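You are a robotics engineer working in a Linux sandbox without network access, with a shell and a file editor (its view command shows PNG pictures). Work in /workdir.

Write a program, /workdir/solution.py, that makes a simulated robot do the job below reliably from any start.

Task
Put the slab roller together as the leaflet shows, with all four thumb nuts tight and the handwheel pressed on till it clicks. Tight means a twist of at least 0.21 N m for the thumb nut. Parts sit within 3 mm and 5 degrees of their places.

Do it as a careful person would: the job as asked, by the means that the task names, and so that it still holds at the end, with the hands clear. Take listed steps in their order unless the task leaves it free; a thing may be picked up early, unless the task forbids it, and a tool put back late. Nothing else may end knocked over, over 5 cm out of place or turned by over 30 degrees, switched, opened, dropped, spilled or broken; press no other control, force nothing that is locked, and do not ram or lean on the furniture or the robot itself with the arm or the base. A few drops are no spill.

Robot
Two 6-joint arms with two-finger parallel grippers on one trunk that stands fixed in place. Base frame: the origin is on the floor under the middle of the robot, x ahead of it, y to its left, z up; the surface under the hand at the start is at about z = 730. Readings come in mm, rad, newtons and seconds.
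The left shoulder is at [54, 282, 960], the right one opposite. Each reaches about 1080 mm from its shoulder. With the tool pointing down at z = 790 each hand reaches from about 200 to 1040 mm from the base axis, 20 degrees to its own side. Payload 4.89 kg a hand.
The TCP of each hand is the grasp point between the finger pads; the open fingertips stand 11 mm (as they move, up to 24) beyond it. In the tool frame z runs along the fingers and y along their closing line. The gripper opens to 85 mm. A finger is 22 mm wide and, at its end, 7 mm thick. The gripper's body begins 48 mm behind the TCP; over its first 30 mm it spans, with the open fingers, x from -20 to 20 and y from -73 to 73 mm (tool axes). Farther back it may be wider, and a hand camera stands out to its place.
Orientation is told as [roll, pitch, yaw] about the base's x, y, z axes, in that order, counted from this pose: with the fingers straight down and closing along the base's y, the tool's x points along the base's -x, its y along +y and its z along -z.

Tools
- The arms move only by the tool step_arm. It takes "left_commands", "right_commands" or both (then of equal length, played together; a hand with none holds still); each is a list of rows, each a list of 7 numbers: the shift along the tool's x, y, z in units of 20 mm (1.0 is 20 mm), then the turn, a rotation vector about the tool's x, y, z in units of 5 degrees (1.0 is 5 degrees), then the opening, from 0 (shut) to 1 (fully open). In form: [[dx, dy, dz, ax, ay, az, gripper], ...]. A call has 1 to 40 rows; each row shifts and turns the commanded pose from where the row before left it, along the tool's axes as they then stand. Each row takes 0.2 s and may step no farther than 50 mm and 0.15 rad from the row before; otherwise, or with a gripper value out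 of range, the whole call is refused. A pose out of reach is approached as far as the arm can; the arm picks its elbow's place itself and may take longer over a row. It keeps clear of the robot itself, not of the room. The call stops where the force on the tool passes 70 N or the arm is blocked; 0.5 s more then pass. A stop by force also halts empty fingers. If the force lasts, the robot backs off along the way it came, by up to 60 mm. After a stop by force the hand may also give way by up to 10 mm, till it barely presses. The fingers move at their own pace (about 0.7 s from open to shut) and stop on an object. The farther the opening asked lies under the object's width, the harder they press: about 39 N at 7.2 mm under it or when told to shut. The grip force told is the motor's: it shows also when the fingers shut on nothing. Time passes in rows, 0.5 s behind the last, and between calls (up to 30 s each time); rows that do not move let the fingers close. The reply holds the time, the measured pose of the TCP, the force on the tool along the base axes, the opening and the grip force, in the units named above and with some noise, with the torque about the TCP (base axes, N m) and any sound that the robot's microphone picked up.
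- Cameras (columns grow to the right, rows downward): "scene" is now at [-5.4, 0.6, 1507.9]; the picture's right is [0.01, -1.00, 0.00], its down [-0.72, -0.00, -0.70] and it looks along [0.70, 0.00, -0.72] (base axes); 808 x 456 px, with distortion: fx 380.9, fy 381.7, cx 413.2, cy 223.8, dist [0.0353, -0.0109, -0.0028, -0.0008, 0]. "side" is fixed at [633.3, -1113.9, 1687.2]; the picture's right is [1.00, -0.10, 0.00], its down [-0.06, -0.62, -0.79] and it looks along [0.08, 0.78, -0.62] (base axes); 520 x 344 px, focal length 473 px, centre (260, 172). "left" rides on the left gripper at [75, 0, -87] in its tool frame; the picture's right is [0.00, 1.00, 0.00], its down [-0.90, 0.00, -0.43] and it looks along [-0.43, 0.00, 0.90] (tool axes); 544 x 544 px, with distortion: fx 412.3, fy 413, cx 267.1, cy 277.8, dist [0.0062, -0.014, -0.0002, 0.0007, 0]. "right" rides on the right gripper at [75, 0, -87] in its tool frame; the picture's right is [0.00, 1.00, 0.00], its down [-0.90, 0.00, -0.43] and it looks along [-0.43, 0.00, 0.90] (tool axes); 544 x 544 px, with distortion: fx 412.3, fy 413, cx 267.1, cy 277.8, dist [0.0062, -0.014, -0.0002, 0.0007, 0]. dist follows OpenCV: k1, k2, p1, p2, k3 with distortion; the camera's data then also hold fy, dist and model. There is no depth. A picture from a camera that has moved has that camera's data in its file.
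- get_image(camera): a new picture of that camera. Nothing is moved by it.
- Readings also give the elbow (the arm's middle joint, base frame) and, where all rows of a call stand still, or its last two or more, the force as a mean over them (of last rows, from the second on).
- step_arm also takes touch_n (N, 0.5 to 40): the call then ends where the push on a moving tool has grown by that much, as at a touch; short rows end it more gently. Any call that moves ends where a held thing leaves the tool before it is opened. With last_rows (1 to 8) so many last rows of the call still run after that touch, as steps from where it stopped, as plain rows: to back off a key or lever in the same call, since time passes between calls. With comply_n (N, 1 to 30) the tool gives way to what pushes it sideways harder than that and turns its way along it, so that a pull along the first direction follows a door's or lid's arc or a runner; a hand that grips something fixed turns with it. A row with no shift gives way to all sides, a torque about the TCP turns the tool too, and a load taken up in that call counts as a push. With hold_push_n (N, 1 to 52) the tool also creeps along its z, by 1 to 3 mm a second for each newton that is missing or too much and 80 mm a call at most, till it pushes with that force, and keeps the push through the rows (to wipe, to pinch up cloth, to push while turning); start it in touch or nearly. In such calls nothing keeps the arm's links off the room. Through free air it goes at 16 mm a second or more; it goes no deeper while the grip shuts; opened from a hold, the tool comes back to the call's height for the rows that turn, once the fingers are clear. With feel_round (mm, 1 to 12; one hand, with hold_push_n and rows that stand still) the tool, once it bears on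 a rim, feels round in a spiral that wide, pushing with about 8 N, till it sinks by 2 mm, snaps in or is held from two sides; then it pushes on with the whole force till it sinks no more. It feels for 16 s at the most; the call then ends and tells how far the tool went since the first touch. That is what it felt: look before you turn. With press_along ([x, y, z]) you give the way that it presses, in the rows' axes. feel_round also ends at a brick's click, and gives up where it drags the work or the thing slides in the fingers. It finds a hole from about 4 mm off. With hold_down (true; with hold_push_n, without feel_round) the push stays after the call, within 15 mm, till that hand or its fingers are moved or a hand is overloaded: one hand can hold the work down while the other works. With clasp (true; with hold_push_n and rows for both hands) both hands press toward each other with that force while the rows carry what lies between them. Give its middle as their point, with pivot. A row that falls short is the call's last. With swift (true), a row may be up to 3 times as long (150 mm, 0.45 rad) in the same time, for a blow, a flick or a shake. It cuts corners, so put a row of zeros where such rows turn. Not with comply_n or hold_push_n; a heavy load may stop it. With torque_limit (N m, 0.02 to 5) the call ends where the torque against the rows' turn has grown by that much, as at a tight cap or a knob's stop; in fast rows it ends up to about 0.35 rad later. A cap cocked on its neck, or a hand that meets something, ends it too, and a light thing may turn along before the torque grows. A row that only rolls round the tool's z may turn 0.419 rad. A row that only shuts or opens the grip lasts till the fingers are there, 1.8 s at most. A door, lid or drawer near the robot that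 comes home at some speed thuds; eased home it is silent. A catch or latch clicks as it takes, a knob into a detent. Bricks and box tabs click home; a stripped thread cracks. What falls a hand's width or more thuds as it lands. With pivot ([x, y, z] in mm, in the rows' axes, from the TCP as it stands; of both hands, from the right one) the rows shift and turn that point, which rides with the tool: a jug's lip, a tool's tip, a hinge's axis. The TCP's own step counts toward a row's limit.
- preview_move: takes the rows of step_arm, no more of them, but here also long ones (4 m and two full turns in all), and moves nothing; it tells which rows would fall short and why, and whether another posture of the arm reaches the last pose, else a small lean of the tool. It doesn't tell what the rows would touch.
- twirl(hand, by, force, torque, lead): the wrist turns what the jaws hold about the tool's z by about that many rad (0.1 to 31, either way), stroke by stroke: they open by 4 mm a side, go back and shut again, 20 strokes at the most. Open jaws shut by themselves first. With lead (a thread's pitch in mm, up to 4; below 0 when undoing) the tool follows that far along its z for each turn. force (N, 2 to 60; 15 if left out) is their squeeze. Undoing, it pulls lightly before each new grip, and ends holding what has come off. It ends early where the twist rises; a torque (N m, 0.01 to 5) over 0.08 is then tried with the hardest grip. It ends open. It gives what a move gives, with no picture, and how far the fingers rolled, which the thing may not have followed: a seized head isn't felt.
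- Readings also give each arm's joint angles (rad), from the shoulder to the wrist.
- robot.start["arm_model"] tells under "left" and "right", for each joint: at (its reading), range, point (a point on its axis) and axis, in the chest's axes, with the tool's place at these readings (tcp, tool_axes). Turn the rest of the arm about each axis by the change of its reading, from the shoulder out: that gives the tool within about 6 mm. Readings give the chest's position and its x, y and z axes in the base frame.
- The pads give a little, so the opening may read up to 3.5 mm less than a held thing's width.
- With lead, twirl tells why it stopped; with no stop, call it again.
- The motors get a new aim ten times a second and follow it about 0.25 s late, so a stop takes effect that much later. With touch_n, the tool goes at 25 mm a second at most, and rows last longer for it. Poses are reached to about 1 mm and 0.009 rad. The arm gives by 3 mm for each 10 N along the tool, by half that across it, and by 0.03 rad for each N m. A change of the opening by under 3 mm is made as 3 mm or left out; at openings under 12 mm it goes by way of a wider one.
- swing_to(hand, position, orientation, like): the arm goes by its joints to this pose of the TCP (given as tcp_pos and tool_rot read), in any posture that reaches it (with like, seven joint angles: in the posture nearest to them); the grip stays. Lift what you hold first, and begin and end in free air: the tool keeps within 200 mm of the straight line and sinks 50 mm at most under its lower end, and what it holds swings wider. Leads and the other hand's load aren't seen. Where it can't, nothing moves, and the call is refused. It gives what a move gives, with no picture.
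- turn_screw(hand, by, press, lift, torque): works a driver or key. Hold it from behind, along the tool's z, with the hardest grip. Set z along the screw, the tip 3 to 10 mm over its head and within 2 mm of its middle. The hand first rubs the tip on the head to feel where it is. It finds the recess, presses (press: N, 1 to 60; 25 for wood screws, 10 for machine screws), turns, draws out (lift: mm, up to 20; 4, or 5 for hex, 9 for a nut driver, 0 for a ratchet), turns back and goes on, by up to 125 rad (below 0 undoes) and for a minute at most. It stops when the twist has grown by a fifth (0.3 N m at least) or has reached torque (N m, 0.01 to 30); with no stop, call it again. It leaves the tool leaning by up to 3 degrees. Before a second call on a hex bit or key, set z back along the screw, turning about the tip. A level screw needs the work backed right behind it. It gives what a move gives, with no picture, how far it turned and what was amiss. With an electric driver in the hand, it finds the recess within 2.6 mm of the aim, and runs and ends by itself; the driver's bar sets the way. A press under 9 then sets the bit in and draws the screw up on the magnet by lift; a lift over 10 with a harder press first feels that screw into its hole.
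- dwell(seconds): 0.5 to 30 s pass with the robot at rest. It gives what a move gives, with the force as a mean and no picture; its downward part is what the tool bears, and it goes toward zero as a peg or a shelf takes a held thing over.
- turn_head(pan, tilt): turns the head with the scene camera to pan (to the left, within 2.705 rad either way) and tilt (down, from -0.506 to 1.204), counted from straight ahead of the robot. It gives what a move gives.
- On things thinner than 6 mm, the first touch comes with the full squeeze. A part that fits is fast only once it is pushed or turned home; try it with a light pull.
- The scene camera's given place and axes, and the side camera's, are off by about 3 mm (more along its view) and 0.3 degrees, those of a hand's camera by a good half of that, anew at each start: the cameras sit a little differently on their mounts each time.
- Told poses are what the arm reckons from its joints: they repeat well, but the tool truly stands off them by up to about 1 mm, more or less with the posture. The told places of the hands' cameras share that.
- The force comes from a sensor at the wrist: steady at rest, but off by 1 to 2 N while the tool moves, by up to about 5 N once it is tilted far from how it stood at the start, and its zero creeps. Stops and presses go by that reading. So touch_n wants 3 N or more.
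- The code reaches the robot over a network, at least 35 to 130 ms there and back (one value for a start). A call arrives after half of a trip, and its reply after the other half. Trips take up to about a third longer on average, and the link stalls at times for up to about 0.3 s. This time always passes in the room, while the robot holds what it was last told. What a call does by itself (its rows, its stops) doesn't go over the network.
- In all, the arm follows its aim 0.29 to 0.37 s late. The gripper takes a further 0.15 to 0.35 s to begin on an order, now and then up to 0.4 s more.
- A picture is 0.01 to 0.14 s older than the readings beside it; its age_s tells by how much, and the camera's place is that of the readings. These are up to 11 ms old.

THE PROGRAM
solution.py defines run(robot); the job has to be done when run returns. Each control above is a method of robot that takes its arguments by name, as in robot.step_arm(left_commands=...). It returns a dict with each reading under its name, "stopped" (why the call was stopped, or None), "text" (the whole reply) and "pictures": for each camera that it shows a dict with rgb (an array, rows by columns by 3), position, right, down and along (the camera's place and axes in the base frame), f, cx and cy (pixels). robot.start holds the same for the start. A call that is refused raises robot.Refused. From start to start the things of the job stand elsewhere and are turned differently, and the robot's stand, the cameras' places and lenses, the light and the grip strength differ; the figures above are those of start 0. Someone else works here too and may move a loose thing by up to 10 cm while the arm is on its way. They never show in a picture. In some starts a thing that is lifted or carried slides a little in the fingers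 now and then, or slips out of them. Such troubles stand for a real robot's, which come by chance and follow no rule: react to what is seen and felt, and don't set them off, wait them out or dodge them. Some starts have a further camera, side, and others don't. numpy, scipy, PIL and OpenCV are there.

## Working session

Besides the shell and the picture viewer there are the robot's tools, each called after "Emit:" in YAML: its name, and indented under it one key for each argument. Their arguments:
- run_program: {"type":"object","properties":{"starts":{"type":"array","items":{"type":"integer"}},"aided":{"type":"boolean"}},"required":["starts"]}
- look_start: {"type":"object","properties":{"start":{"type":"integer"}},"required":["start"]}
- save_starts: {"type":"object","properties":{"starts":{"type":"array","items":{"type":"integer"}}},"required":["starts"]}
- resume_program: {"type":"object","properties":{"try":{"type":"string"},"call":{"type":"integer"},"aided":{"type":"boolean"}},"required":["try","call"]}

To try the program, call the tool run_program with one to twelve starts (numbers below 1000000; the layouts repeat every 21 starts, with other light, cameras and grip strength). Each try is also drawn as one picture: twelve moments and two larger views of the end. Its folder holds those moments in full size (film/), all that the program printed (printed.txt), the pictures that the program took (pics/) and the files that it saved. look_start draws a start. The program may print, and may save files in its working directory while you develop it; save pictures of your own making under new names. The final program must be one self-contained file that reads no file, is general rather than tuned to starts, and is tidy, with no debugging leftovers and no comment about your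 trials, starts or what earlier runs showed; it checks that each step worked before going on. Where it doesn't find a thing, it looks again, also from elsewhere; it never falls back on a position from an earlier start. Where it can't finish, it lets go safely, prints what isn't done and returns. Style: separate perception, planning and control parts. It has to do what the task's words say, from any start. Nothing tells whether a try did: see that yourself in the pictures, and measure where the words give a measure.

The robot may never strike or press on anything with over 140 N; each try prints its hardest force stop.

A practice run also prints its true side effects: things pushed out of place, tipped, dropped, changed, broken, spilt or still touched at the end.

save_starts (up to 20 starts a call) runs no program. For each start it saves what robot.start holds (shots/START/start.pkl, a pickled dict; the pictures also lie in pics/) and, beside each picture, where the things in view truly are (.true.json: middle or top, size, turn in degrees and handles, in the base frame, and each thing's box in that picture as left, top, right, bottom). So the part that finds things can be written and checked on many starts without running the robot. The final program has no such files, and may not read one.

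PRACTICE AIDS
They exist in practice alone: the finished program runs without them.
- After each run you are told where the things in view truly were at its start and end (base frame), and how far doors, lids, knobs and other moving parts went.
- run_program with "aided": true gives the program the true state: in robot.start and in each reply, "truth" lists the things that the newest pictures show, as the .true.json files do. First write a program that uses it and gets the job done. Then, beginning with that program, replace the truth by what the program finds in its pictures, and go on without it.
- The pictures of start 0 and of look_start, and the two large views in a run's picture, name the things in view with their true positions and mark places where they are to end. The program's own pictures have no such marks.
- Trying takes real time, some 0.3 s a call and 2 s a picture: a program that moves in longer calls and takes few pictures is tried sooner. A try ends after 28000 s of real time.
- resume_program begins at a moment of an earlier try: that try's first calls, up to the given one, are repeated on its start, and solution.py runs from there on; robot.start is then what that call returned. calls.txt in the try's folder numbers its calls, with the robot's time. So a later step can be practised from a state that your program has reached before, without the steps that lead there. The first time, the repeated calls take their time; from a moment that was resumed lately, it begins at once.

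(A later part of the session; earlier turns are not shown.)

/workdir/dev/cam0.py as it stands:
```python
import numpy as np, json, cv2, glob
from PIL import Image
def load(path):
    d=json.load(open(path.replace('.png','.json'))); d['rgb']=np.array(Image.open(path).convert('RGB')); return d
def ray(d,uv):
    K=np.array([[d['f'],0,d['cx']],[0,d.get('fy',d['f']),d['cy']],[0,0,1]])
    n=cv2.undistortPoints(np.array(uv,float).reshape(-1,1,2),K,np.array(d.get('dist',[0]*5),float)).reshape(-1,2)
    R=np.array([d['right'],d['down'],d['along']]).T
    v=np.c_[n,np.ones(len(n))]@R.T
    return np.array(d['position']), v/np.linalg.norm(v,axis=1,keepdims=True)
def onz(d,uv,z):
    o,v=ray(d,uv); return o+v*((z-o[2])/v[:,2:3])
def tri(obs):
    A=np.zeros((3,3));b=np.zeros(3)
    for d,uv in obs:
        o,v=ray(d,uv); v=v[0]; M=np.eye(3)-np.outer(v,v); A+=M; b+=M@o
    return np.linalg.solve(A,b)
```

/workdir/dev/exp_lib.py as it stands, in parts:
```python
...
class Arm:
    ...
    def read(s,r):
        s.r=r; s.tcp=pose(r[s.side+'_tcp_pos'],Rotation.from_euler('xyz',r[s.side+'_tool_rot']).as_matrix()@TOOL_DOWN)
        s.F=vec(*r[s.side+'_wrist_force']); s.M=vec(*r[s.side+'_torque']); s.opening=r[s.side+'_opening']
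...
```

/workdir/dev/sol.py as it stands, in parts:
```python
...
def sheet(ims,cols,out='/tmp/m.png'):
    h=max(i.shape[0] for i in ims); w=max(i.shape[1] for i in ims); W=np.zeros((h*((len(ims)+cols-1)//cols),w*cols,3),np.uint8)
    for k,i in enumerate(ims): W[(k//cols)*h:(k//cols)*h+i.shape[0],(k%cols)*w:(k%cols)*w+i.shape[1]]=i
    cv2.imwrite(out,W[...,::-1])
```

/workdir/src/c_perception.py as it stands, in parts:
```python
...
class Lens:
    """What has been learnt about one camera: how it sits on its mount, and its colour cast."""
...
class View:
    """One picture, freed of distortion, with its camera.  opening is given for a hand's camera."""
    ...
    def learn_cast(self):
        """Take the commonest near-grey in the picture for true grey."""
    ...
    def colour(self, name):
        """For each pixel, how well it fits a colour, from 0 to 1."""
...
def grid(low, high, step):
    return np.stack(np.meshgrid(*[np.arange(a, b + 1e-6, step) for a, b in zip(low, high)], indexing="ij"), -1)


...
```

```bash
cd /workdir; cat src/c_perception.py; cat dev/sol.py dev/t_base.py
```

```text
# =====================================================================================
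# Perception.  Colours tell roughly where a thing is; its edges then tell exactly.
# =====================================================================================

DEGREE = math.pi / 180
RESTING = vec(6, 6, 1.0, 0.4 * DEGREE, 0.4 * DEGREE, 6 * DEGREE)
ANYHOW = vec(6, 6, 6, 12 * DEGREE, 12 * DEGREE, 12 * DEGREE)
STEADY = vec(0.4, 0.4, 0.3, 0.04 * DEGREE, 0.04 * DEGREE, 0.08 * DEGREE)


def ramp(values, low, high):
    return np.clip((values - low) / (high - low), 0, 1)


class Lens:
    """What has been learnt about one camera: how it sits on its mount, and its colour cast."""

    def __init__(self):
        self.mount = np.eye(4)
        self.cast = vec(0.05, 0.045)


class View:
    """One picture, freed of distortion, with its camera.  opening is given for a hand's camera."""

    def __init__(self, picture, lens, opening=None):
        self.lens, self.opening = lens, opening
        self.focal, self.centre = vec(picture["f"], picture.get("fy", picture["f"])), vec(picture["cx"], picture["cy"])
        K = np.array([[self.focal[0], 0, self.centre[0]], [0, self.focal[1], self.centre[1]], [0, 0, 1]])
        rgb = np.ascontiguousarray(picture["rgb"], np.uint8)
        self.size = np.array(rgb.shape[1::-1])
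        maps = cv2.initUndistortRectifyMap(K, vec(*picture.get("dist", np.zeros(5))), None, K, rgb.shape[1::-1],
                                           cv2.CV_32FC1)
        self.rgb = cv2.remap(rgb, *maps, cv2.INTER_CUBIC, borderMode=cv2.BORDER_REPLICATE)
        u, _, vt = np.linalg.svd(np.array([picture["right"], picture["down"], picture["along"]], float).T)
        self.told = pose(picture["position"], u @ vt)
        self.tool = self.told @ inverse(HAND_CAMERA)
        self.blinds = [] if opening is None else [(hand_shape(opening, whole=False), self.tool)]

    @property
    def T(self):
        return self.told @ self.lens.mount

    def project(self, points):
        """Pixels and depths of points."""
        q = apply(inverse(self.T), points)
        return q[..., :2] / np.maximum(q[..., 2:], 1.0) * self.focal + self.centre, q[..., 2]

    def shows(self, points, border=4):
        uv, depth = self.project(points)
        return (depth > 25) & (uv > border).all(-1) & (uv < self.size - 1 - border).all(-1)

    def sees(self, points, others):
        """Which points are in the picture and hidden neither by the hand nor by other things."""
        seen, eye = self.shows(points), self.T[:3, 3]
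        for things, grow in ((others, -0.3), (self.blinds, 1.0)):
            for shape, T in things:
                if seen.any():
                    back = inverse(T)
                    seen[seen] = ~shape.hides(apply(back, eye), apply(back, points[seen]), grow)
        return seen

    def cover(self, things):
        """The mask of the pixels that things cover."""
        mask = np.zeros(self.rgb.shape[:2], np.uint8)
        for shape, T in things:
            for corners in shape.hulls():
                uv, depth = self.project(apply(T, corners))
                if depth.min() > 10:
                    cv2.fillConvexPoly(mask, cv2.convexHull(np.clip(uv, -9000, 9000).round().astype(np.int32)), 1)
        return cv2.dilate(mask, np.ones((3, 3), np.uint8)) > 0

    def tints(self):
        """Red over green, green over blue (both without the cast) and brightness, as logarithms."""
        q = np.log(cv2.GaussianBlur(self.rgb, (0, 0), 0.9).astype(np.float32) + 4)
        return (q[..., 0] - q[..., 1] - np.float32(self.lens.cast[0]),
                q[..., 1] - q[..., 2] - np.float32(self.lens.cast[1]), q.max(2))

    def learn_cast(self):
        """Take the commonest near-grey in the picture for true grey."""
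        rg, gb, bright = (a[::3, ::3] for a in self.tints())
        lit = (bright > math.log(80)) & (bright < math.log(225))
        tints, grey = np.c_[rg[lit], gb[lit]], np.zeros(2)
        for width in (0.1, 0.07, 0.05, 0.03):
            near = tints[np.abs(tints - grey).max(1) < width]
            if len(near) > 300:
                grey = np.median(near, 0)
        self.lens.cast = self.lens.cast + grey

    def colour(self, name):
        """For each pixel, how well it fits a colour, from 0 to 1."""
        rg, gb, bright = self.tints()
        grey = ramp(np.maximum(np.abs(rg) * 1.2, np.abs(gb)), 0.17, 0.08)
        tan = ramp(gb, 0.08, 0.15) * ramp(gb, 0.42, 0.32) * ramp(rg, -0.04, 0.03) * ramp(rg, 0.3, 0.2)
        ground = bright[(np.maximum(grey, tan) > 0.5) & (bright > math.log(65))]
        bright = bright - (np.median(ground) if ground.size > 500 else math.log(130))
        if name == "blue":
            return ramp(rg + gb, -0.1, -0.28)
        if name == "red":
            return ramp(rg, 0.3, 0.55) * ramp(gb - 0.7 * rg, 0.1, -0.1)
        if name == "orange":
            return ramp(rg, 0.2, 0.35) * ramp(gb - 0.7 * rg, -0.1, 0.1)
        if name == "yellow":
            return ramp(gb, 0.33, 0.5) * ramp(rg - 0.2 * gb, 0.25, 0.12)
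        if name == "dark":
            return np.maximum(grey, ramp(bright, -0.9, -1.5) * ramp(np.abs(rg + gb), 0.4, 0.2)) * ramp(bright, 0, -0.6)
        if name == "pale":
            return grey * ramp(bright, -0.45, 0.25)
        if name == "paper":
            return ramp(np.maximum(np.abs(rg), np.abs(gb)), 0.16, 0.11) * ramp(bright, 0.12, 0.3)
        return tan

    def edges_across(self, uv, normals, radius):
        """The three clearest edges along each normal: their offsets in pixels and their strengths."""
        def slopes(image, offsets):
            total = 0
            for aside in (-1.5, 0, 1.5):
                at = (uv[:, None] + normals[:, None] * offsets[..., None]
                      + aside * normals[:, None, ::-1] * (-1, 1)).astype(np.float32)
                total = total + cv2.remap(image, at[..., 0], at[..., 1], cv2.INTER_CUBIC,
                                          borderMode=cv2.BORDER_REPLICATE)
            return np.linalg.norm(total[:, 2:] - total[:, :-2], axis=2) / 3

        rows = np.arange(len(uv))[:, None]
        steps = np.arange(-radius - 1, radius + 1.01, 0.5)
        slope = slopes(self.smooth, np.tile(steps, (len(uv), 1)))
        peaks = np.where((slope[:, 1:-1] >= slope[:, :-2]) & (slope[:, 1:-1] > slope[:, 2:]), slope[:, 1:-1], 0)
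        best = np.argsort(-np.minimum(peaks, 20) + 0.02 * np.abs(steps[2:-2]), axis=1)[:, :3]
        offsets, strengths = steps[2:-2][best], peaks[rows, best]
        if radius <= 4:
            # Blur acts on light, not on pixel values, so only there does an edge keep its place.
            fine = np.arange(-2, 2.01, 0.5)
            for k in range(2):
                slope = slopes(self.light, offsets[:, k, None] + fine)
                i = slope[:, 1:-1].argmax(1)[:, None] + 1
                a, b, c = (slope[rows, i + j][:, 0] for j in (-1, 0, 1))
                offsets[:, k] += fine[i[:, 0] + 1] + np.clip(0.25 * (a - c) / np.minimum(a - 2 * b + c, -1e-9),
                                                             -0.25, 0.25)
        return offsets, strengths

    def smooth(self):
        return cv2.GaussianBlur(self.rgb.astype(np.float32), (0, 0), 0.7)

    def light(self):
        return cv2.GaussianBlur((self.rgb.astype(np.float32) / 255) ** 2.1, (0, 0), 0.7)


class Outline:
    """The visible edge points of a shape in one view, with the picture's edges near each."""

    def __init__(self, view, shape, T, others, radius, on_hand=False):
        self.view = view
        local, tangents = shape.edges(apply(inverse(T), view.T[:3, 3]))
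        points = apply(T, local)
        uv, depth = view.project(points)
        along = view.project(points + 0.1 * tangents @ T[:3, :3].T)[0] - uv
        length = np.linalg.norm(along, axis=1)
        keep = view.shows(points) if on_hand else view.sees(points, [(shape, T)] + others)
        keep &= length * depth / view.focal[0] > 0.025
        self.local, self.uv = local[keep], uv[keep]
        self.normals = along[keep, ::-1] * (-1, 1) / length[keep, None]
        if len(self.local):
            self.offsets, strengths = view.edges_across(self.uv, self.normals, radius)
            self.trust = ramp(strengths, 1.5, 9.0)
            self.clear = strengths > 2.5

    def misfits(self, T):
        moved = ((self.view.project(apply(T, self.local))[0] - self.uv) * self.normals).sum(1)
        return self.offsets - moved[:, None]

    def pull(self, T, blur):
        """Each point's misfit, its weight, and its derivatives by the shape's and the camera's pose."""
        misfits = self.misfits(T)
        weights = self.trust * np.exp(-0.5 * (misfits / blur) ** 2)
        total = weights.sum(1)
        misfit = (weights * misfits).sum(1) / (total + 1e-9)
        points, camera = apply(T, self.local), self.view.T
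        q = apply(inverse(camera), points)
        g = self.normals * self.view.focal / q[:, 2:]
        g = np.c_[g, -(g * q[:, :2]).sum(1) / q[:, 2]]
        outer = g @ camera[:3, :3].T
        return (misfit, total / (total + 0.25) / max(blur, 1.0) ** 2,
                np.c_[outer, np.cross(points - T[:3, 3], outer)], -np.c_[g, np.cross(q, g)])

    def matched(self, T):
        return (self.clear & (np.abs(self.misfits(T)) < 0.8)).any(1)


def outlines(views, shape, T, others, radius, on_hand=False):
    found = (Outline(view, shape, T, others, radius, on_hand) for view in views)
    return [outline for outline in found if len(outline.local)]


def nudged(T, step):
    return pose(T[:3, 3] + step[:3], turn(step[3:]) @ T[:3, :3])


def offset_from(T, start):
    return np.r_[T[:3, 3] - start[:3, 3], turn_of(T[:3, :3] @ start[:3, :3].T)]


def fit_pose(views, shape, T, others, leeway, radii=(10, 4, 2), axes=np.eye(3), expected=None):
    """Move a shape till its edges lie on the pictures'.

    leeway is how far it may be from the expected pose (by default T), along and about axes.
    Returns the pose and the share of its visible edge points that found an edge.
    """
    expected = T if expected is None else expected
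    both = np.kron(np.eye(2), axes)
    prior = both @ np.diag(leeway ** -2.0) @ both.T
    found = []
    for radius in radii:
        found = outlines(views, shape, T, others, radius)
        for blur in np.geomspace(radius * 0.5, max(radius * 0.15, 0.5), 5):
            H, b = prior.copy(), -prior @ offset_from(T, expected)
            for outline in found:
                misfit, weight, J, _ = outline.pull(T, blur)
                H += J.T @ (J * weight[:, None])
                b += J.T @ (weight * misfit)
            T = nudged(T, np.linalg.solve(H, b))
    hits = [outline.matched(T) for outline in found]
    return T, sum(h.sum() for h in hits) / max(sum(len(h) for h in hits), 25)


def calibrate(views, base, others):
    """Fit a hand camera's mount and the base's pose together, by the base and the open fingers."""
    lens, pads, start = views[0].lens, pad_edges(), base
    prior = vec(8, 8, 4, 0.3 * DEGREE, 0.3 * DEGREE, 3 * DEGREE, 2, 2, 3, *[0.2 * DEGREE] * 3) ** -2.0
    for radius in (14, 10, 6, 4, 2, 2):
        found = [(outline, None) for outline in outlines(views, BASE_SHAPE, base, others, radius)]
        for view in views:
            found += [(outline, view.tool) for outline in outlines([view], pads, view.tool, [], radius, True)]
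        for blur in np.geomspace(radius * 0.5, max(radius * 0.15, 0.5), 4):
            H = np.diag(prior)
            b = -prior * np.r_[offset_from(base, start), offset_from(lens.mount, np.eye(4))]
            for outline, tool in found:
                misfit, weight, J, J_mount = outline.pull(base if tool is None else tool, blur)
                J = np.c_[J * (tool is None), J_mount]
                H += J.T @ (J * weight[:, None])
                b += J.T @ (weight * misfit)
            step = np.linalg.solve(H, b)
            base, lens.mount = nudged(base, step[:6]), lens.mount @ pose(step[6:9], turn(step[9:]))
    return fit_pose(views, BASE_SHAPE, base, others, STEADY, (2,))


class Stencil:
    """One colour in several views, without the pixels that known things cover."""

    def __init__(self, views, colour, known):
        self.views, self.maps = views, []
        for view in views:
            free = ~view.cover(known + view.blinds)
            self.maps.append(np.pad(np.stack([view.colour(colour) * free, free], -1).astype(np.float32),
                                    ((1, 1), (1, 1), (0, 0))))

    def share(self, points, doubt, otherwise):
        """The mean colour at points (an array of sets of points), leaning to otherwise where few show."""
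        total = 0
        for view, values in zip(self.views, self.maps):
            uv = np.clip(view.project(points)[0] + 1.5, 0, view.size + 1).astype(np.int32)
            total = total + values[uv[..., 1], uv[..., 0]].sum(-2)
        doubt = doubt * points.shape[-2]
        return (total[..., 0] + doubt * otherwise) / (total[..., 1] + doubt)

    def score(self, kind, places, turns, count=64):
        """How well a part at each of the poses fills the colour and ends with it."""
        inside, outside = (places[:, None] + points[:count] @ np.swapaxes(turns, -1, -2) for points in probes(kind))
        return self.share(inside, 0.15, 0.0) - 0.7 * self.share(outside, 0.15, 0.4)


def spread_out(points, count):
    """So many of the points, each as far as can be from those before it."""
    chosen, distance = [], np.linalg.norm(points, axis=1)
    for _ in range(count):
        chosen.append(points[distance.argmax()])
        away = np.linalg.norm(points - chosen[-1], axis=1)
        distance = np.minimum(distance, away) if len(chosen) > 1 else away
    return np.array(chosen)


@functools.lru_cache(None)
def probes(kind):
    """Points just within a part's coloured body and points a little outside of it."""
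    body = Shape()
    body.boxes, body.rods = kind.shape.boxes[:1], kind.shape.rods if kind is WHEEL else kind.shape.rods[:1]
    if body.boxes:
        body.rods = []
    skin, rim = body.skin(8.0), max(6.0, kind.reach / 10 if kind is BASE else 0)
    points = np.random.default_rng(0).uniform(skin.min(0) - 2 * rim, skin.max(0) + 2 * rim, (20000, 3))
    depth = body.distance(points)
    return (spread_out(points[(depth < -1.0) & (depth > -4.0)], 64),
            spread_out(points[(depth > rim) & (depth < 1.6 * rim)], 64))


def peaks_of(scores, places, turns, kind, count):
    """The best poses that differ from one another."""
    chosen = []
    for i in np.argsort(-scores)[:3000]:
        T = pose(places[i], turns[i])
        if not any(np.linalg.norm(T[:3, 3] - other[:3, 3]) < 12 and gap(kind.nearest(T, other), other)[1] < 0.35
                   for _, other in chosen):
            chosen.append((scores[i], T))
            if len(chosen) == count:
                break
    return chosen


def search(stencil, kind, spots, rests, count):
    """The likeliest poses, with their scores, of a part that rests on one of the spots."""
    places, turns = [], []
    for rest in rests:
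        middles = spots + Z * kind.height(rest)
        colour = stencil.share(middles[:, None], 0.1, 0.0)
        middles = middles[colour > 0.4]
        if kind.spin is not None and abs(rest[2, kind.spin]) > 0.99:
            yaws = [0.0]
        else:
            step = float(np.clip(6.0 / kind.reach, 0.09, 0.4))
            half = any(np.allclose(rest @ flip, turn(Z * math.pi) @ rest) for flip in kind.flips) or kind is BASE
            yaws = np.arange(0, math.pi * (1 if half else 2), step)
        for yaw in yaws:
            R = turn(Z * yaw) @ rest
            keep = middles
            if len(middles) > 150:
                keep = middles[np.argsort(-stencil.score(kind, middles, R, 12))[:max(150, len(middles) // 25)]]
            places.append(keep)
            turns.append(np.broadcast_to(R, (len(keep), 3, 3)))
    places, turns = np.vstack(places), np.vstack(turns)
    return peaks_of(stencil.score(kind, places, turns), places, turns, kind, count) if len(places) else []


def settle(stencil, kind, T, leeway, axes=np.eye(3)):
    """Shake a pose within its leeway till it fills the colour best."""
    random, spread, mean = np.random.default_rng(0), leeway.copy(), np.zeros(6)
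    for _ in range(7):
        steps = random.normal(mean, spread, (250, 6))
        turns = Rotation.from_rotvec(steps[:, 3:] @ axes.T).as_matrix() @ T[:3, :3]
        scores = stencil.score(kind, T[:3, 3] + steps[:, :3] @ axes.T, turns)
        best = steps[np.argsort(0.002 * ((steps / leeway) ** 2).sum(1) - scores)[:25]]
        mean, spread = best.mean(0), 0.7 * best.std(0) + 0.3 * spread
    return nudged(T, np.r_[axes @ mean[:3], axes @ mean[3:]])


def grid(low, high, step):
    return np.stack(np.meshgrid(*[np.arange(a, b + 1e-6, step) for a, b in zip(low, high)], indexing="ij"), -1)


def find_base(views):
    """The base's pose from afar, or None."""
    spots = grid((300, -700, NOMINAL_TABLE + BOARD_THICK), (1100, 700, NOMINAL_TABLE + BOARD_THICK), 8).reshape(-1, 3)
    blue, orange = Stencil(views, "blue", []), Stencil(views, "orange", [])
    strip = np.c_[np.full(20, 4 - PLATE_X), np.linspace(-100, 100, 20), np.zeros(20)]
    best, best_score = None, 1.0
    for score, T in search(blue, BASE, spots, BASE.rests, 3):
        T = settle(blue, BASE, T, vec(6, 6, 0.1, 1e-3, 1e-3, 3 * DEGREE))
        for flip in half_turns(Z):
            fitted, share = fit_pose(views, BASE_SHAPE, T @ pose(R=flip), [], RESTING * (1, 1, 2, 1, 1, 1), (4, 3, 2))
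            total = score + share + orange.share(apply(fitted, strip)[None], 0.1, 0.0)[0]
            if total > best_score:
                best, best_score = fitted, total
    return best


def find_board(overview, views, base, others):
    """The corners of the wooden board's top in the base's frame: (low x, low y), (high x, high y)."""
    cells = grid((-320, -620, -PLATE_THICK), (320, 620, -PLATE_THICK), 4)
    wood = Stencil([overview], "tan", []).share(apply(base, cells)[:, :, None], 0.1, 0.0) > 0.45
    wood |= (np.abs(cells[..., 0]) < PLATE_X) & (np.abs(cells[..., 1]) < PLATE_Y)
    wood = cv2.morphologyEx(wood.astype(np.uint8), cv2.MORPH_OPEN, np.ones((3, 3), np.uint8))
    labels = cv2.connectedComponents(wood, connectivity=4)[1]
    wood = labels == labels[len(labels) // 2, labels.shape[1] // 2]
    corners = np.zeros((2, 2))
    for axis in range(2):
        counts = wood.sum(1 - axis)
        along = cells[:, 0, 0] if axis == 0 else cells[0, :, 1]
        corners[:, axis] = along[np.flatnonzero(counts > 0.25 * counts.max())[[0, -1]]]
    for end, axis in itertools.product(range(2), range(2)):
        ends = np.c_[corners, [-PLATE_THICK] * 2]
        ends[:, axis] = corners[end, axis]
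        side = Shape()
        side.line(*ends)
        leeway = np.where(np.arange(6) == axis, 6.0, 1e-4)
        T, share = fit_pose(views, side, base, others, leeway, (10, 4, 2), base[:3, :3])
        if share > 0.4:
            corners[end, axis] += (inverse(base) @ T)[axis, 3]
    return corners


def find_leaflet(overview, base, board):
    """The leaflet that stands behind the board, as a shape and its pose, or None."""
    cells = grid((board[1, 0] + 6, board[0, 1], -PLATE_THICK - BOARD_THICK),
                 (board[1, 0] + 400, board[1, 1] + 200, -PLATE_THICK - BOARD_THICK), 4)
    paper = Stencil([overview], "paper", []).share(apply(base, cells)[:, :, None], 0.1, 0.0) > 0.45
    paper = cv2.morphologyEx(paper.astype(np.uint8), cv2.MORPH_OPEN, np.ones((2, 2), np.uint8))
    count, labels, stats, _ = cv2.connectedComponentsWithStats(
        cv2.morphologyEx(paper, cv2.MORPH_CLOSE, np.ones((3, 3), np.uint8)))
    if count < 2 or stats[1:, cv2.CC_STAT_AREA].max() < 800:
        return None
    paper = labels == 1 + stats[1:, cv2.CC_STAT_AREA].argmax()
    columns = np.flatnonzero(paper.any(0))
    front = cells[paper.argmax(0)[columns], columns]
    options = []
    for yaw in np.arange(-50, 51) * DEGREE:
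        local = front @ turn(Z * yaw)
        on = np.abs(local[:, 0] - np.percentile(local[:, 0], 3) - 3) < 6
        options.append((on.sum(), yaw, local[on]))
    _, yaw, foot = max(options, key=lambda option: option[0])
    origin = turn(Z * yaw) @ vec(np.median(foot[:, 0]) - 4, 0, foot[0, 2])
    return (slab((0, foot[:, 1].min() - 15, 0), (40, foot[:, 1].max() + 15, 310)),
            base @ pose(origin, turn(Z * yaw) @ turn(Y * 15 * DEGREE)))


import glob as _g, sys, json, pickle, time, os
for _f in sorted(_g.glob('/workdir/src/[a-y]_*.py')): exec(compile(open(_f).read(),_f,'exec'))
import glob
from cam0 import load
np.set_printoptions(precision=2,suppress=True,linewidth=200)
KINDS={k.name:k for k in STEPS}
def truth(i):
    seen={}
    for f in sorted(glob.glob(f'/workdir/shots/{i}/pics/*.true.json')):
        for t in json.load(open(f))['things']: seen[(t['name'],tuple(t['centre']))]=t
    out=[]
    for (n,c),t in seen.items():
        c=vec(*c); R=np.eye(3)
        if 'block' in n or 'cap' in n or 'guard' in n: R=turn(Z*math.radians(t['yaw']+90))
        if 'cap' in n: c[2]=762
        if 'gap' in n: c[2]=767.5
        if 'driven' in n: c[1]+=20.5
        if 'nut' in n: R=turn(Y*math.radians(t['tilt']))
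        out.append((KINDS[n],pose(c,R),t))
    b=[T for n,T,t in out if n is PLAIN][0][:3,3]+(149,259.7,-8)
    return out,b
def draw(view,things,others=(),s=1.0,col=(0,255,0),im=None):
    im=cv2.resize(view.rgb,None,fx=s,fy=s,interpolation=cv2.INTER_CUBIC) if im is None else im
    for sh,T in things:
        P=apply(T,sh.edges(apply(inverse(T),view.T[:3,3]))[0]); ok=view.sees(P,[(sh,T)]+list(others))
        for u in view.project(P[ok])[0]: cv2.circle(im,tuple(((u+0.5)*s-0.5).round().astype(int)),1 if s>1.2 else 0,col,-1)
    return im
def sheet(ims,cols,out='/tmp/m.png'):
    h=max(i.shape[0] for i in ims); w=max(i.shape[1] for i in ims); W=np.zeros((h*((len(ims)+cols-1)//cols),w*cols,3),np.uint8)
    for k,i in enumerate(ims): W[(k//cols)*h:(k//cols)*h+i.shape[0],(k%cols)*w:(k%cols)*w+i.shape[1]]=i
    cv2.imwrite(out,W[...,::-1])
from sol import *
print(HAND_CAMERA)
ims=[]
for i in range(20):
    s=pickle.load(open(f'/workdir/shots/{i}/start.pkl','rb')); tr,b=truth(i); t0=time.time()
    v=View(s['pictures']['scene'],Lens()); v.learn_cast(); B=find_base([v]); t1=time.time()
    if B is None: print(i,'none'); continue
    hv=[]; out=[]
    for side in ('left','right'):
        h=View(s['pictures'][side],Lens(),85.); h.learn_cast(); hv.append(h)
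        B2,sh=calibrate([h],B,[]); out+= [B2[:3,3]-b,round(sh,2),h.lens.mount[:3,3]]
    bd=find_board(v,hv,B2,[(BASE_SHAPE,B2)]); lf=find_leaflet(v,B2,bd)
    print(i,B[:3,3]-b,np.degrees(turn_of(B[:3,:3])),*out,bd.ravel().round(),'%.1f %.1f'%(t1-t0,time.time()-t1))
    ims.append(draw(v,[(BASE_SHAPE,B),(slab((*bd[0],-26),(*bd[1],-14)),B2)]+([lf] if lf else []))[30:330,160:640])
sheet(ims,4)
```

```bash
cd /workdir; python3 - <<'E'
import re
p='src/c_perception.py'; s=open(p).read()
s=s.replace('''def grid(low, high, step):
    return np.stack(np.meshgrid(*[np.arange(a, b + 1e-6, step) for a, b in zip(low, high)], indexing="ij"), -1)
''','''def grid(low, high, z, step):
    """Points over a level rectangle, by x and y."""
    x, y = np.meshgrid(*[np.arange(a, b + 1e-6, step) for a, b in zip(low, high)], indexing="ij")
    return np.stack([x, y, np.full(x.shape, z)], -1)
''')
s=s.replace('grid((300, -700, NOMINAL_TABLE + BOARD_THICK), (1100, 700, NOMINAL_TABLE + BOARD_THICK), 8)','grid((300, -700), (1100, 700), NOMINAL_TABLE + BOARD_THICK, 8)')
s=s.replace('grid((-320, -620, -PLATE_THICK), (320, 620, -PLATE_THICK), 4)','grid((-320, -620), (320, 620), -PLATE_THICK, 4)')
s=s.replace('''grid((board[1, 0] + 6, board[0, 1], -PLATE_THICK - BOARD_THICK),
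                 (board[1, 0] + 400, board[1, 1] + 200, -PLATE_THICK - BOARD_THICK), 4)''','''grid((board[1, 0] + 6, board[0, 1]), board[1] + (400, 200), -PLATE_THICK - BOARD_THICK, 4)''')
open(p,'w').write(s)
E
cd dev; python3 t_base.py
```

```text
[[  0.    -0.9   -0.43  75.  ]
 [  1.     0.     0.     0.  ]
 [  0.    -0.43   0.9  -87.2 ]
 [  0.     0.     0.     1.  ]]
0 [-0.4   3.46  5.25] [-0.93 -0.22 -2.87] [-0.83 -1.67  1.06] 0.94 [-1.51  0.61 -3.89] [ 0.65 -0.41  0.33] 0.92 [ 0.92 -1.72  0.63] [-195. -426.  153.  112.] 0.8 0.4
1 [ 2.02 -1.09  1.58] [-0.17 -0.05 -0.18] [-1.88  0.4  -0.02] 0.94 [ 0.37  0.02 -1.93] [ 0.6  -0.05 -0.31] 0.89 [ 1.35  1.75 -1.45] [-197. -427.  156.  452.] 0.7 0.5
2 [0.38 8.83 2.35] [ 0.88 -0.5  -7.28] [-1.89  9.35  2.2 ] 0.31 [ 1.69 -0.09 -1.12] [-0.7   0.39  1.25] 0.92 [-0.66 -0.32 -0.16] [-198. -429.  152.  445.] 1.0 0.6
3 [6.25 6.58 2.56] [ 0.46 -0.68 -5.58] [ 8.25  2.36 -5.22] 0.34 [ 1.53 -1.11  1.08] [ 1.16 -0.32 -1.27] 0.91 [0.81 0.58 1.72] [-195. -428.  153.  451.] 1.0 0.7
4 [ 0.82 14.69 -3.53] [-0.03 -0.4  -8.28] [-2.42 10.35  2.75] 0.26 [-1.32 -0.74 -1.71] [-4.41 13.39  2.89] 0.28 [-0.8  -0.78 -0.31] [-228. -436.  168.  436.] 1.0 0.7
5 [-3.66  8.15  2.36] [-0.4   0.13 -0.97] [-0.34 -0.41  0.08] 0.96 [-0.56 -1.13  5.2 ] [-1.18  0.95 -0.03] 0.82 [-0.71  0.44 -1.28] [-194. -412.  153.  449.] 1.0 0.6
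6 [12.75  2.57 -0.6 ] [ 0.72 -0.9  -7.35] [ 2.42  1.31 -4.59] 0.36 [-0.28  2.12  1.51] [ 7.24  2.27 -3.81] 0.45 [ 0.36 -1.    1.73] [-208. -440.  151.  444.] 0.9 0.7
7 [-6.1  35.67  6.16] [-0.64 -0.39 -5.16] [-9.32 34.95  6.63] 0.3 [-1.71 -1.11  0.74] [-7.74 33.95 12.31] 0.22 [ 1.32 -0.52 -0.85] [-199. -432.  152.  415.] 0.9 0.6
8 [-13.17  12.2    2.58] [ 0.9  -0.59 -3.18] [-14.46  10.85   2.07] 0.86 [-0.33 -1.6   2.77] [-7.99  5.17 -5.02] 0.28 [-0.39  0.9  -2.1 ] [-224. -440.  156.  444.] 1.0 0.6
9 [ 0.9   1.25 -0.16] [0.3  0.12 0.32] [ 1.67  8.51 -1.24] 0.93 [ 0.34 -0.74 -3.96] [-1.48  1.19 -0.28] 0.89 [0.52 1.69 2.48] [-196. -424.  155.  451.] 1.0 0.6
10 [-0.63  6.95  0.38] [ 0.09 -1.06 -3.51] [  2.66  -0.86 -10.8 ] 0.69 [ 0.42 -1.79  2.77] [ 0.94  1.65 -1.11] 0.87 [0.48 1.94 0.05] [-198. -427.  154.  449.] 1.0 0.6
11 [7.45 3.49 2.25] [ 0.59 -0.9  -4.13] [ 7.77 -0.86 -6.27] 0.41 [ 0.63 -0.12 -2.1 ] [0.72 1.14 0.18] 0.87 [ 0.09 -1.3   0.01] [-195. -428.  153.  450.] 1.0 0.6
12 [ 3.59 14.16  0.88] [-0.48  0.03 -2.18] [ 0.96  8.33 -0.44] 0.59 [ 0.8   0.69 -0.7 ] [ 0.95 18.26  1.  ] 0.44 [ 1.09 -0.32 -2.47] [-196. -428.  153.  384.] 0.9 0.6
13 [5.79 0.07 3.73] [ 0.26 -0.29  0.26] [10.41  2.9   4.09] 0.84 [-0.37  0.37 -2.65] [0.26 0.   0.15] 0.94 [-1.23  2.02  0.52] [-194. -427.  153.  451.] 1.0 0.5
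14 [3.46 8.7  2.41] [-0.04 -0.41 -1.77] [-2.16  3.64 -2.39] 0.63 [0.09 0.97 2.43] [ 1.34 -0.55  1.45] 0.89 [ 0.95  0.26 -4.16] [-196. -425.  154.  450.] 0.9 0.5
15 [ 1.31  6.96 -1.14] [-0.04 -0.79 -3.11] [-6.99  8.74 -2.41] 0.62 [ 0.64 -1.46  1.27] [ 0.3   1.48 -0.29] 0.92 [-1.27  0.37  1.54] [-199. -427.  153.  450.] 1.0 0.6
16 [-0.91  1.55  1.53] [-1.13  0.42 -1.38] [-0.86 -0.95  0.54] 0.92 [ 0.45 -1.74 -0.93] [-0.47 -0.83 -0.84] 0.84 [ 1.98  1.25 -2.91] [-195. -427.  153.  319.] 1.0 0.7
17 [-1.2   7.65  2.08] [-0.32 -0.22 -7.83] [ 0.51  6.02 -2.46] 0.46 [ 0.11 -1.96  0.11] [-16.47 -12.11  26.01] 0.44 [-0.21 -0.88 -4.93] [-188. -396.  149.  112.] 1.0 0.6
18 [-6.29 -8.96 -1.17] [-0.55 -1.07  5.49] [-8.32 -0.68 -6.8 ] 0.37 [ 0.92 -0.49  1.91] [-0.1  -1.45 -4.03] 0.64 [ 0.78  1.78 -1.89] [-199. -433.  153.  454.] 1.0 0.7
19 [4.33 9.37 2.12] [ 0.61 -0.79 -6.45] [ 5.03 15.94  1.18] 0.33 [-1.28 -0.41 -1.34] [-4.67 -1.36 11.  ] 0.42 [ 0.18 -0.56  0.59] [-212. -420.  156.  452.] 1.0 0.5
```

View /tmp/m.png

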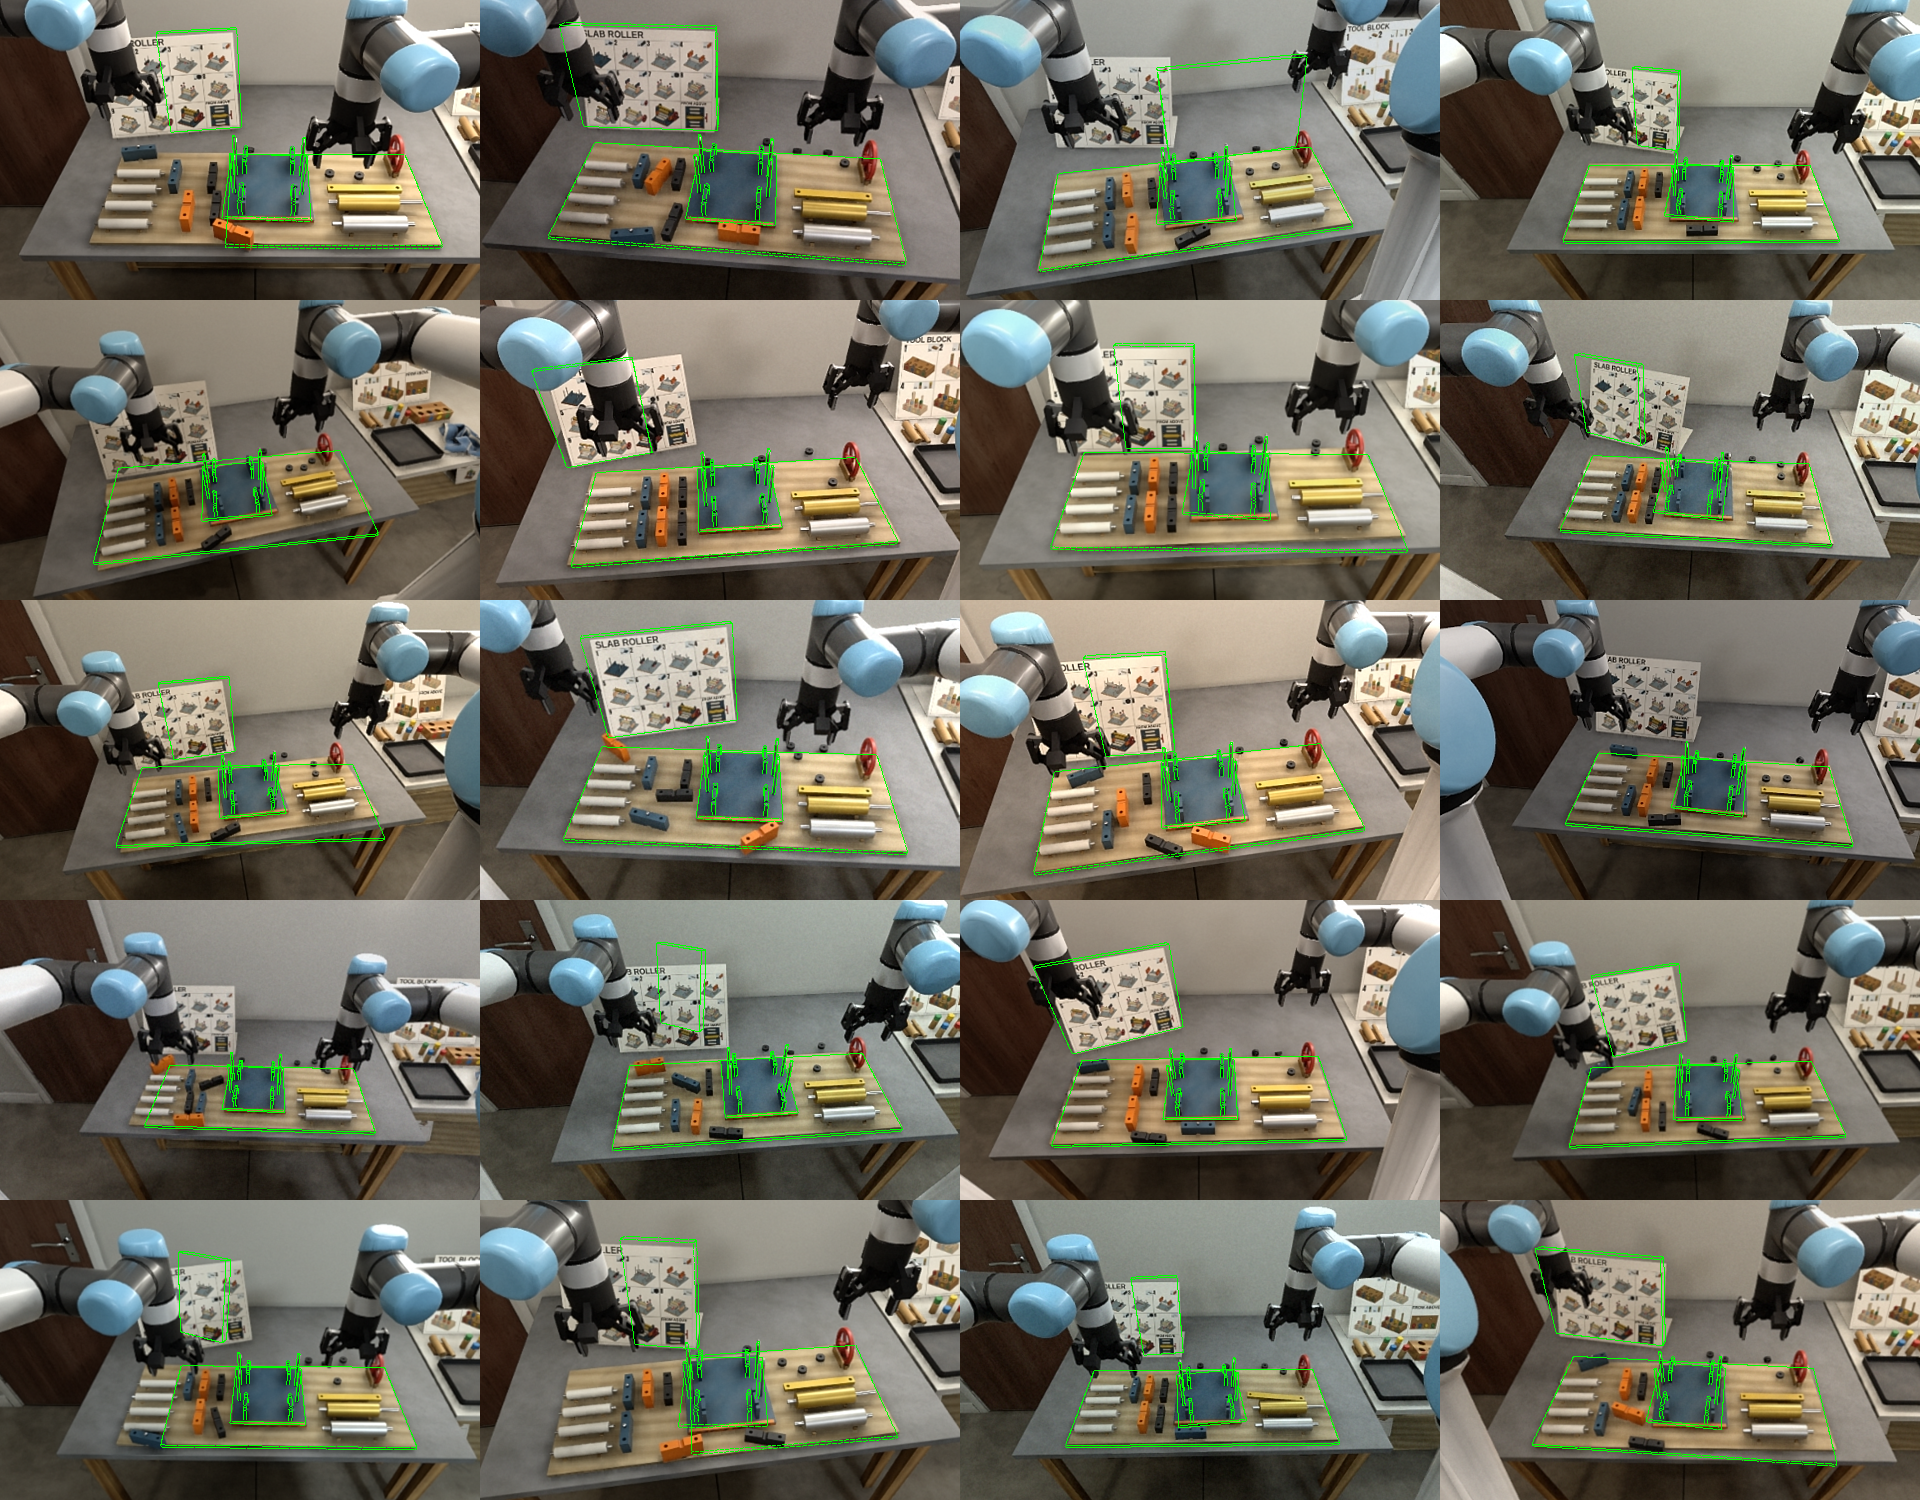

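```bash
cd /workdir/dev; cat > t_mask.py <<'E'
from sol import *
ims=[]
for i in (2,4,7,8):
    s=pickle.load(open(f'/workdir/shots/{i}/start.pkl','rb'))
    v=View(s['pictures']['scene'],Lens()); v.learn_cast()
    c=lambda a:a[100:320,200:600]
    ims+= [c(v.rgb)]+[c(np.repeat((v.colour(n)*255).astype(np.uint8)[...,None],3,2)) for n in ('blue','tan','paper')]
sheet(ims,4)
E
python3 t_mask.py
```

```text
(no output)
```

View /tmp/m.png

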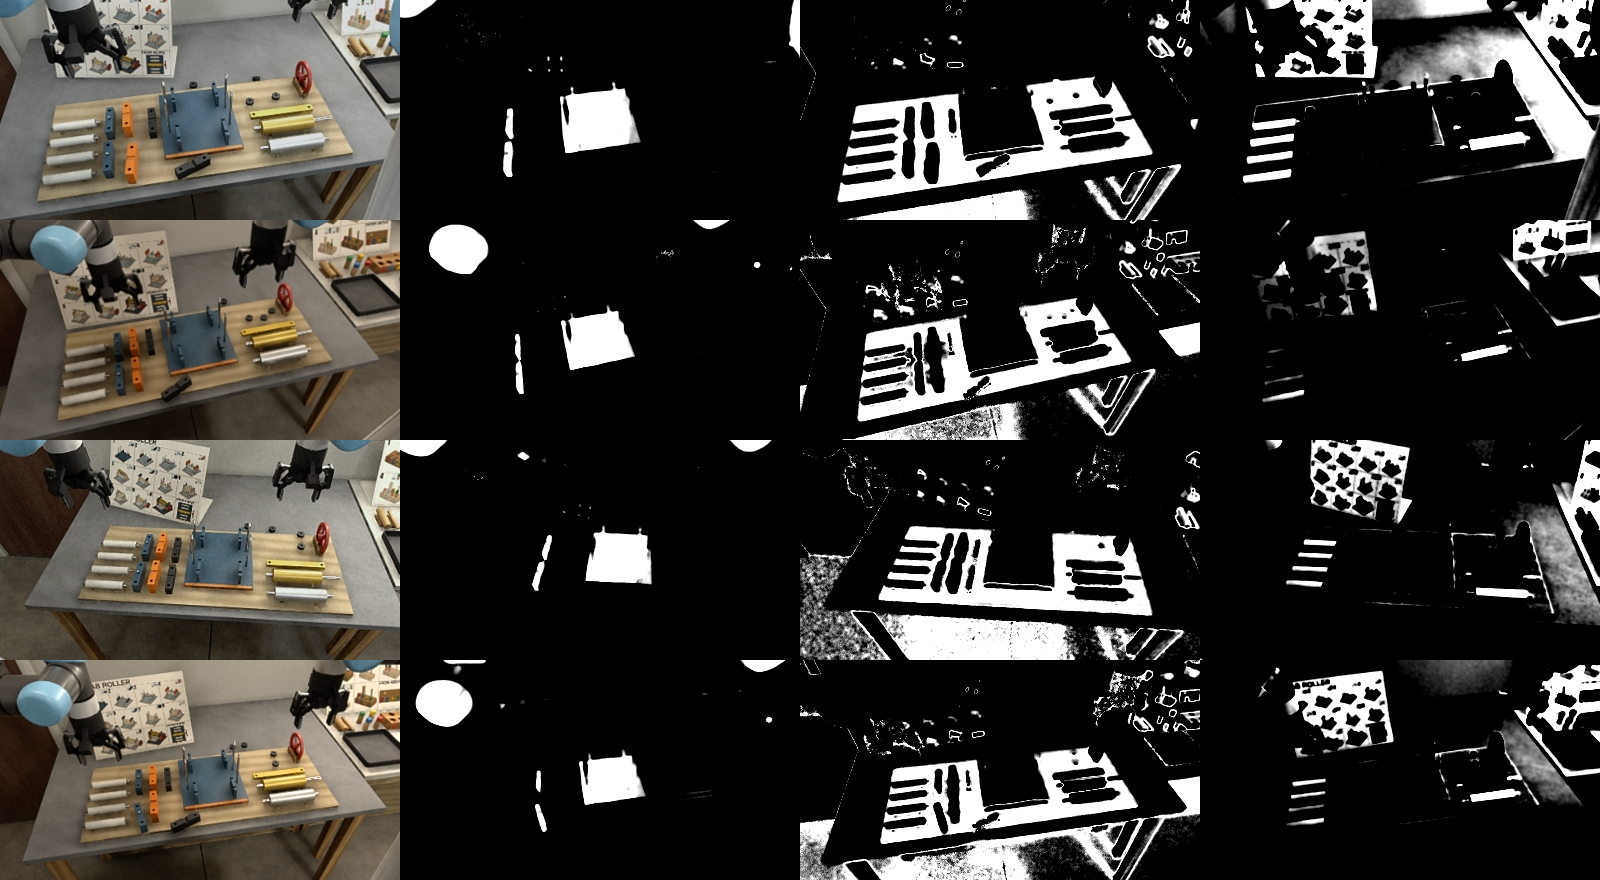

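```bash
cd /workdir/dev; cat leaf.py | head -40; cat > t_leaf.py <<'E'
from sol import *
ims=[]
for i in (1,9,7,13):
    s=pickle.load(open(f'/workdir/shots/{i}/start.pkl','rb'))
    v=View(s['pictures']['scene'],Lens())
    ims.append(cv2.resize(v.rgb[30:220,200:460],None,fx=3,fy=3,interpolation=cv2.INTER_CUBIC))
sheet(ims,2)
E
python3 t_leaf.py
```

```text
from colstat import *
ims=[]
for i in range(20):
    tr,b=truth(i); d=pickle.load(open(f'/workdir/shots/{i}/start.pkl','rb'))['pictures']['scene']
    y,x=np.meshgrid(np.arange(750,-750,-4),np.arange(560,-320,-4)); P=np.c_[x.ravel()+b[0],y.ravel()+b[1],np.full(x.size,730)]
    uv=proj(d,apply(inverse(campose(d)),P)).astype(np.float32).reshape(*x.shape,2); im=cv2.remap(d['rgb'],uv[...,0],uv[...,1],cv2.INTER_LINEAR)
    for v in (300,200,0,-200): cv2.line(im,(0,(560-v)//4),(375,(560-v)//4),(0,255,0),1)
    for v in (-400,0,400): cv2.line(im,((750-v)//4,0),((750-v)//4,220),(0,255,0),1)
    cv2.putText(im,f'{i} {b[0]:.0f} {b[1]:.0f}',(5,212),0,0.5,(255,255,0)); ims.append(im)
cv2.imwrite('/tmp/m2.png',np.vstack([np.hstack(ims[i:i+5]) for i in range(0,20,5)])[...,::-1])
```

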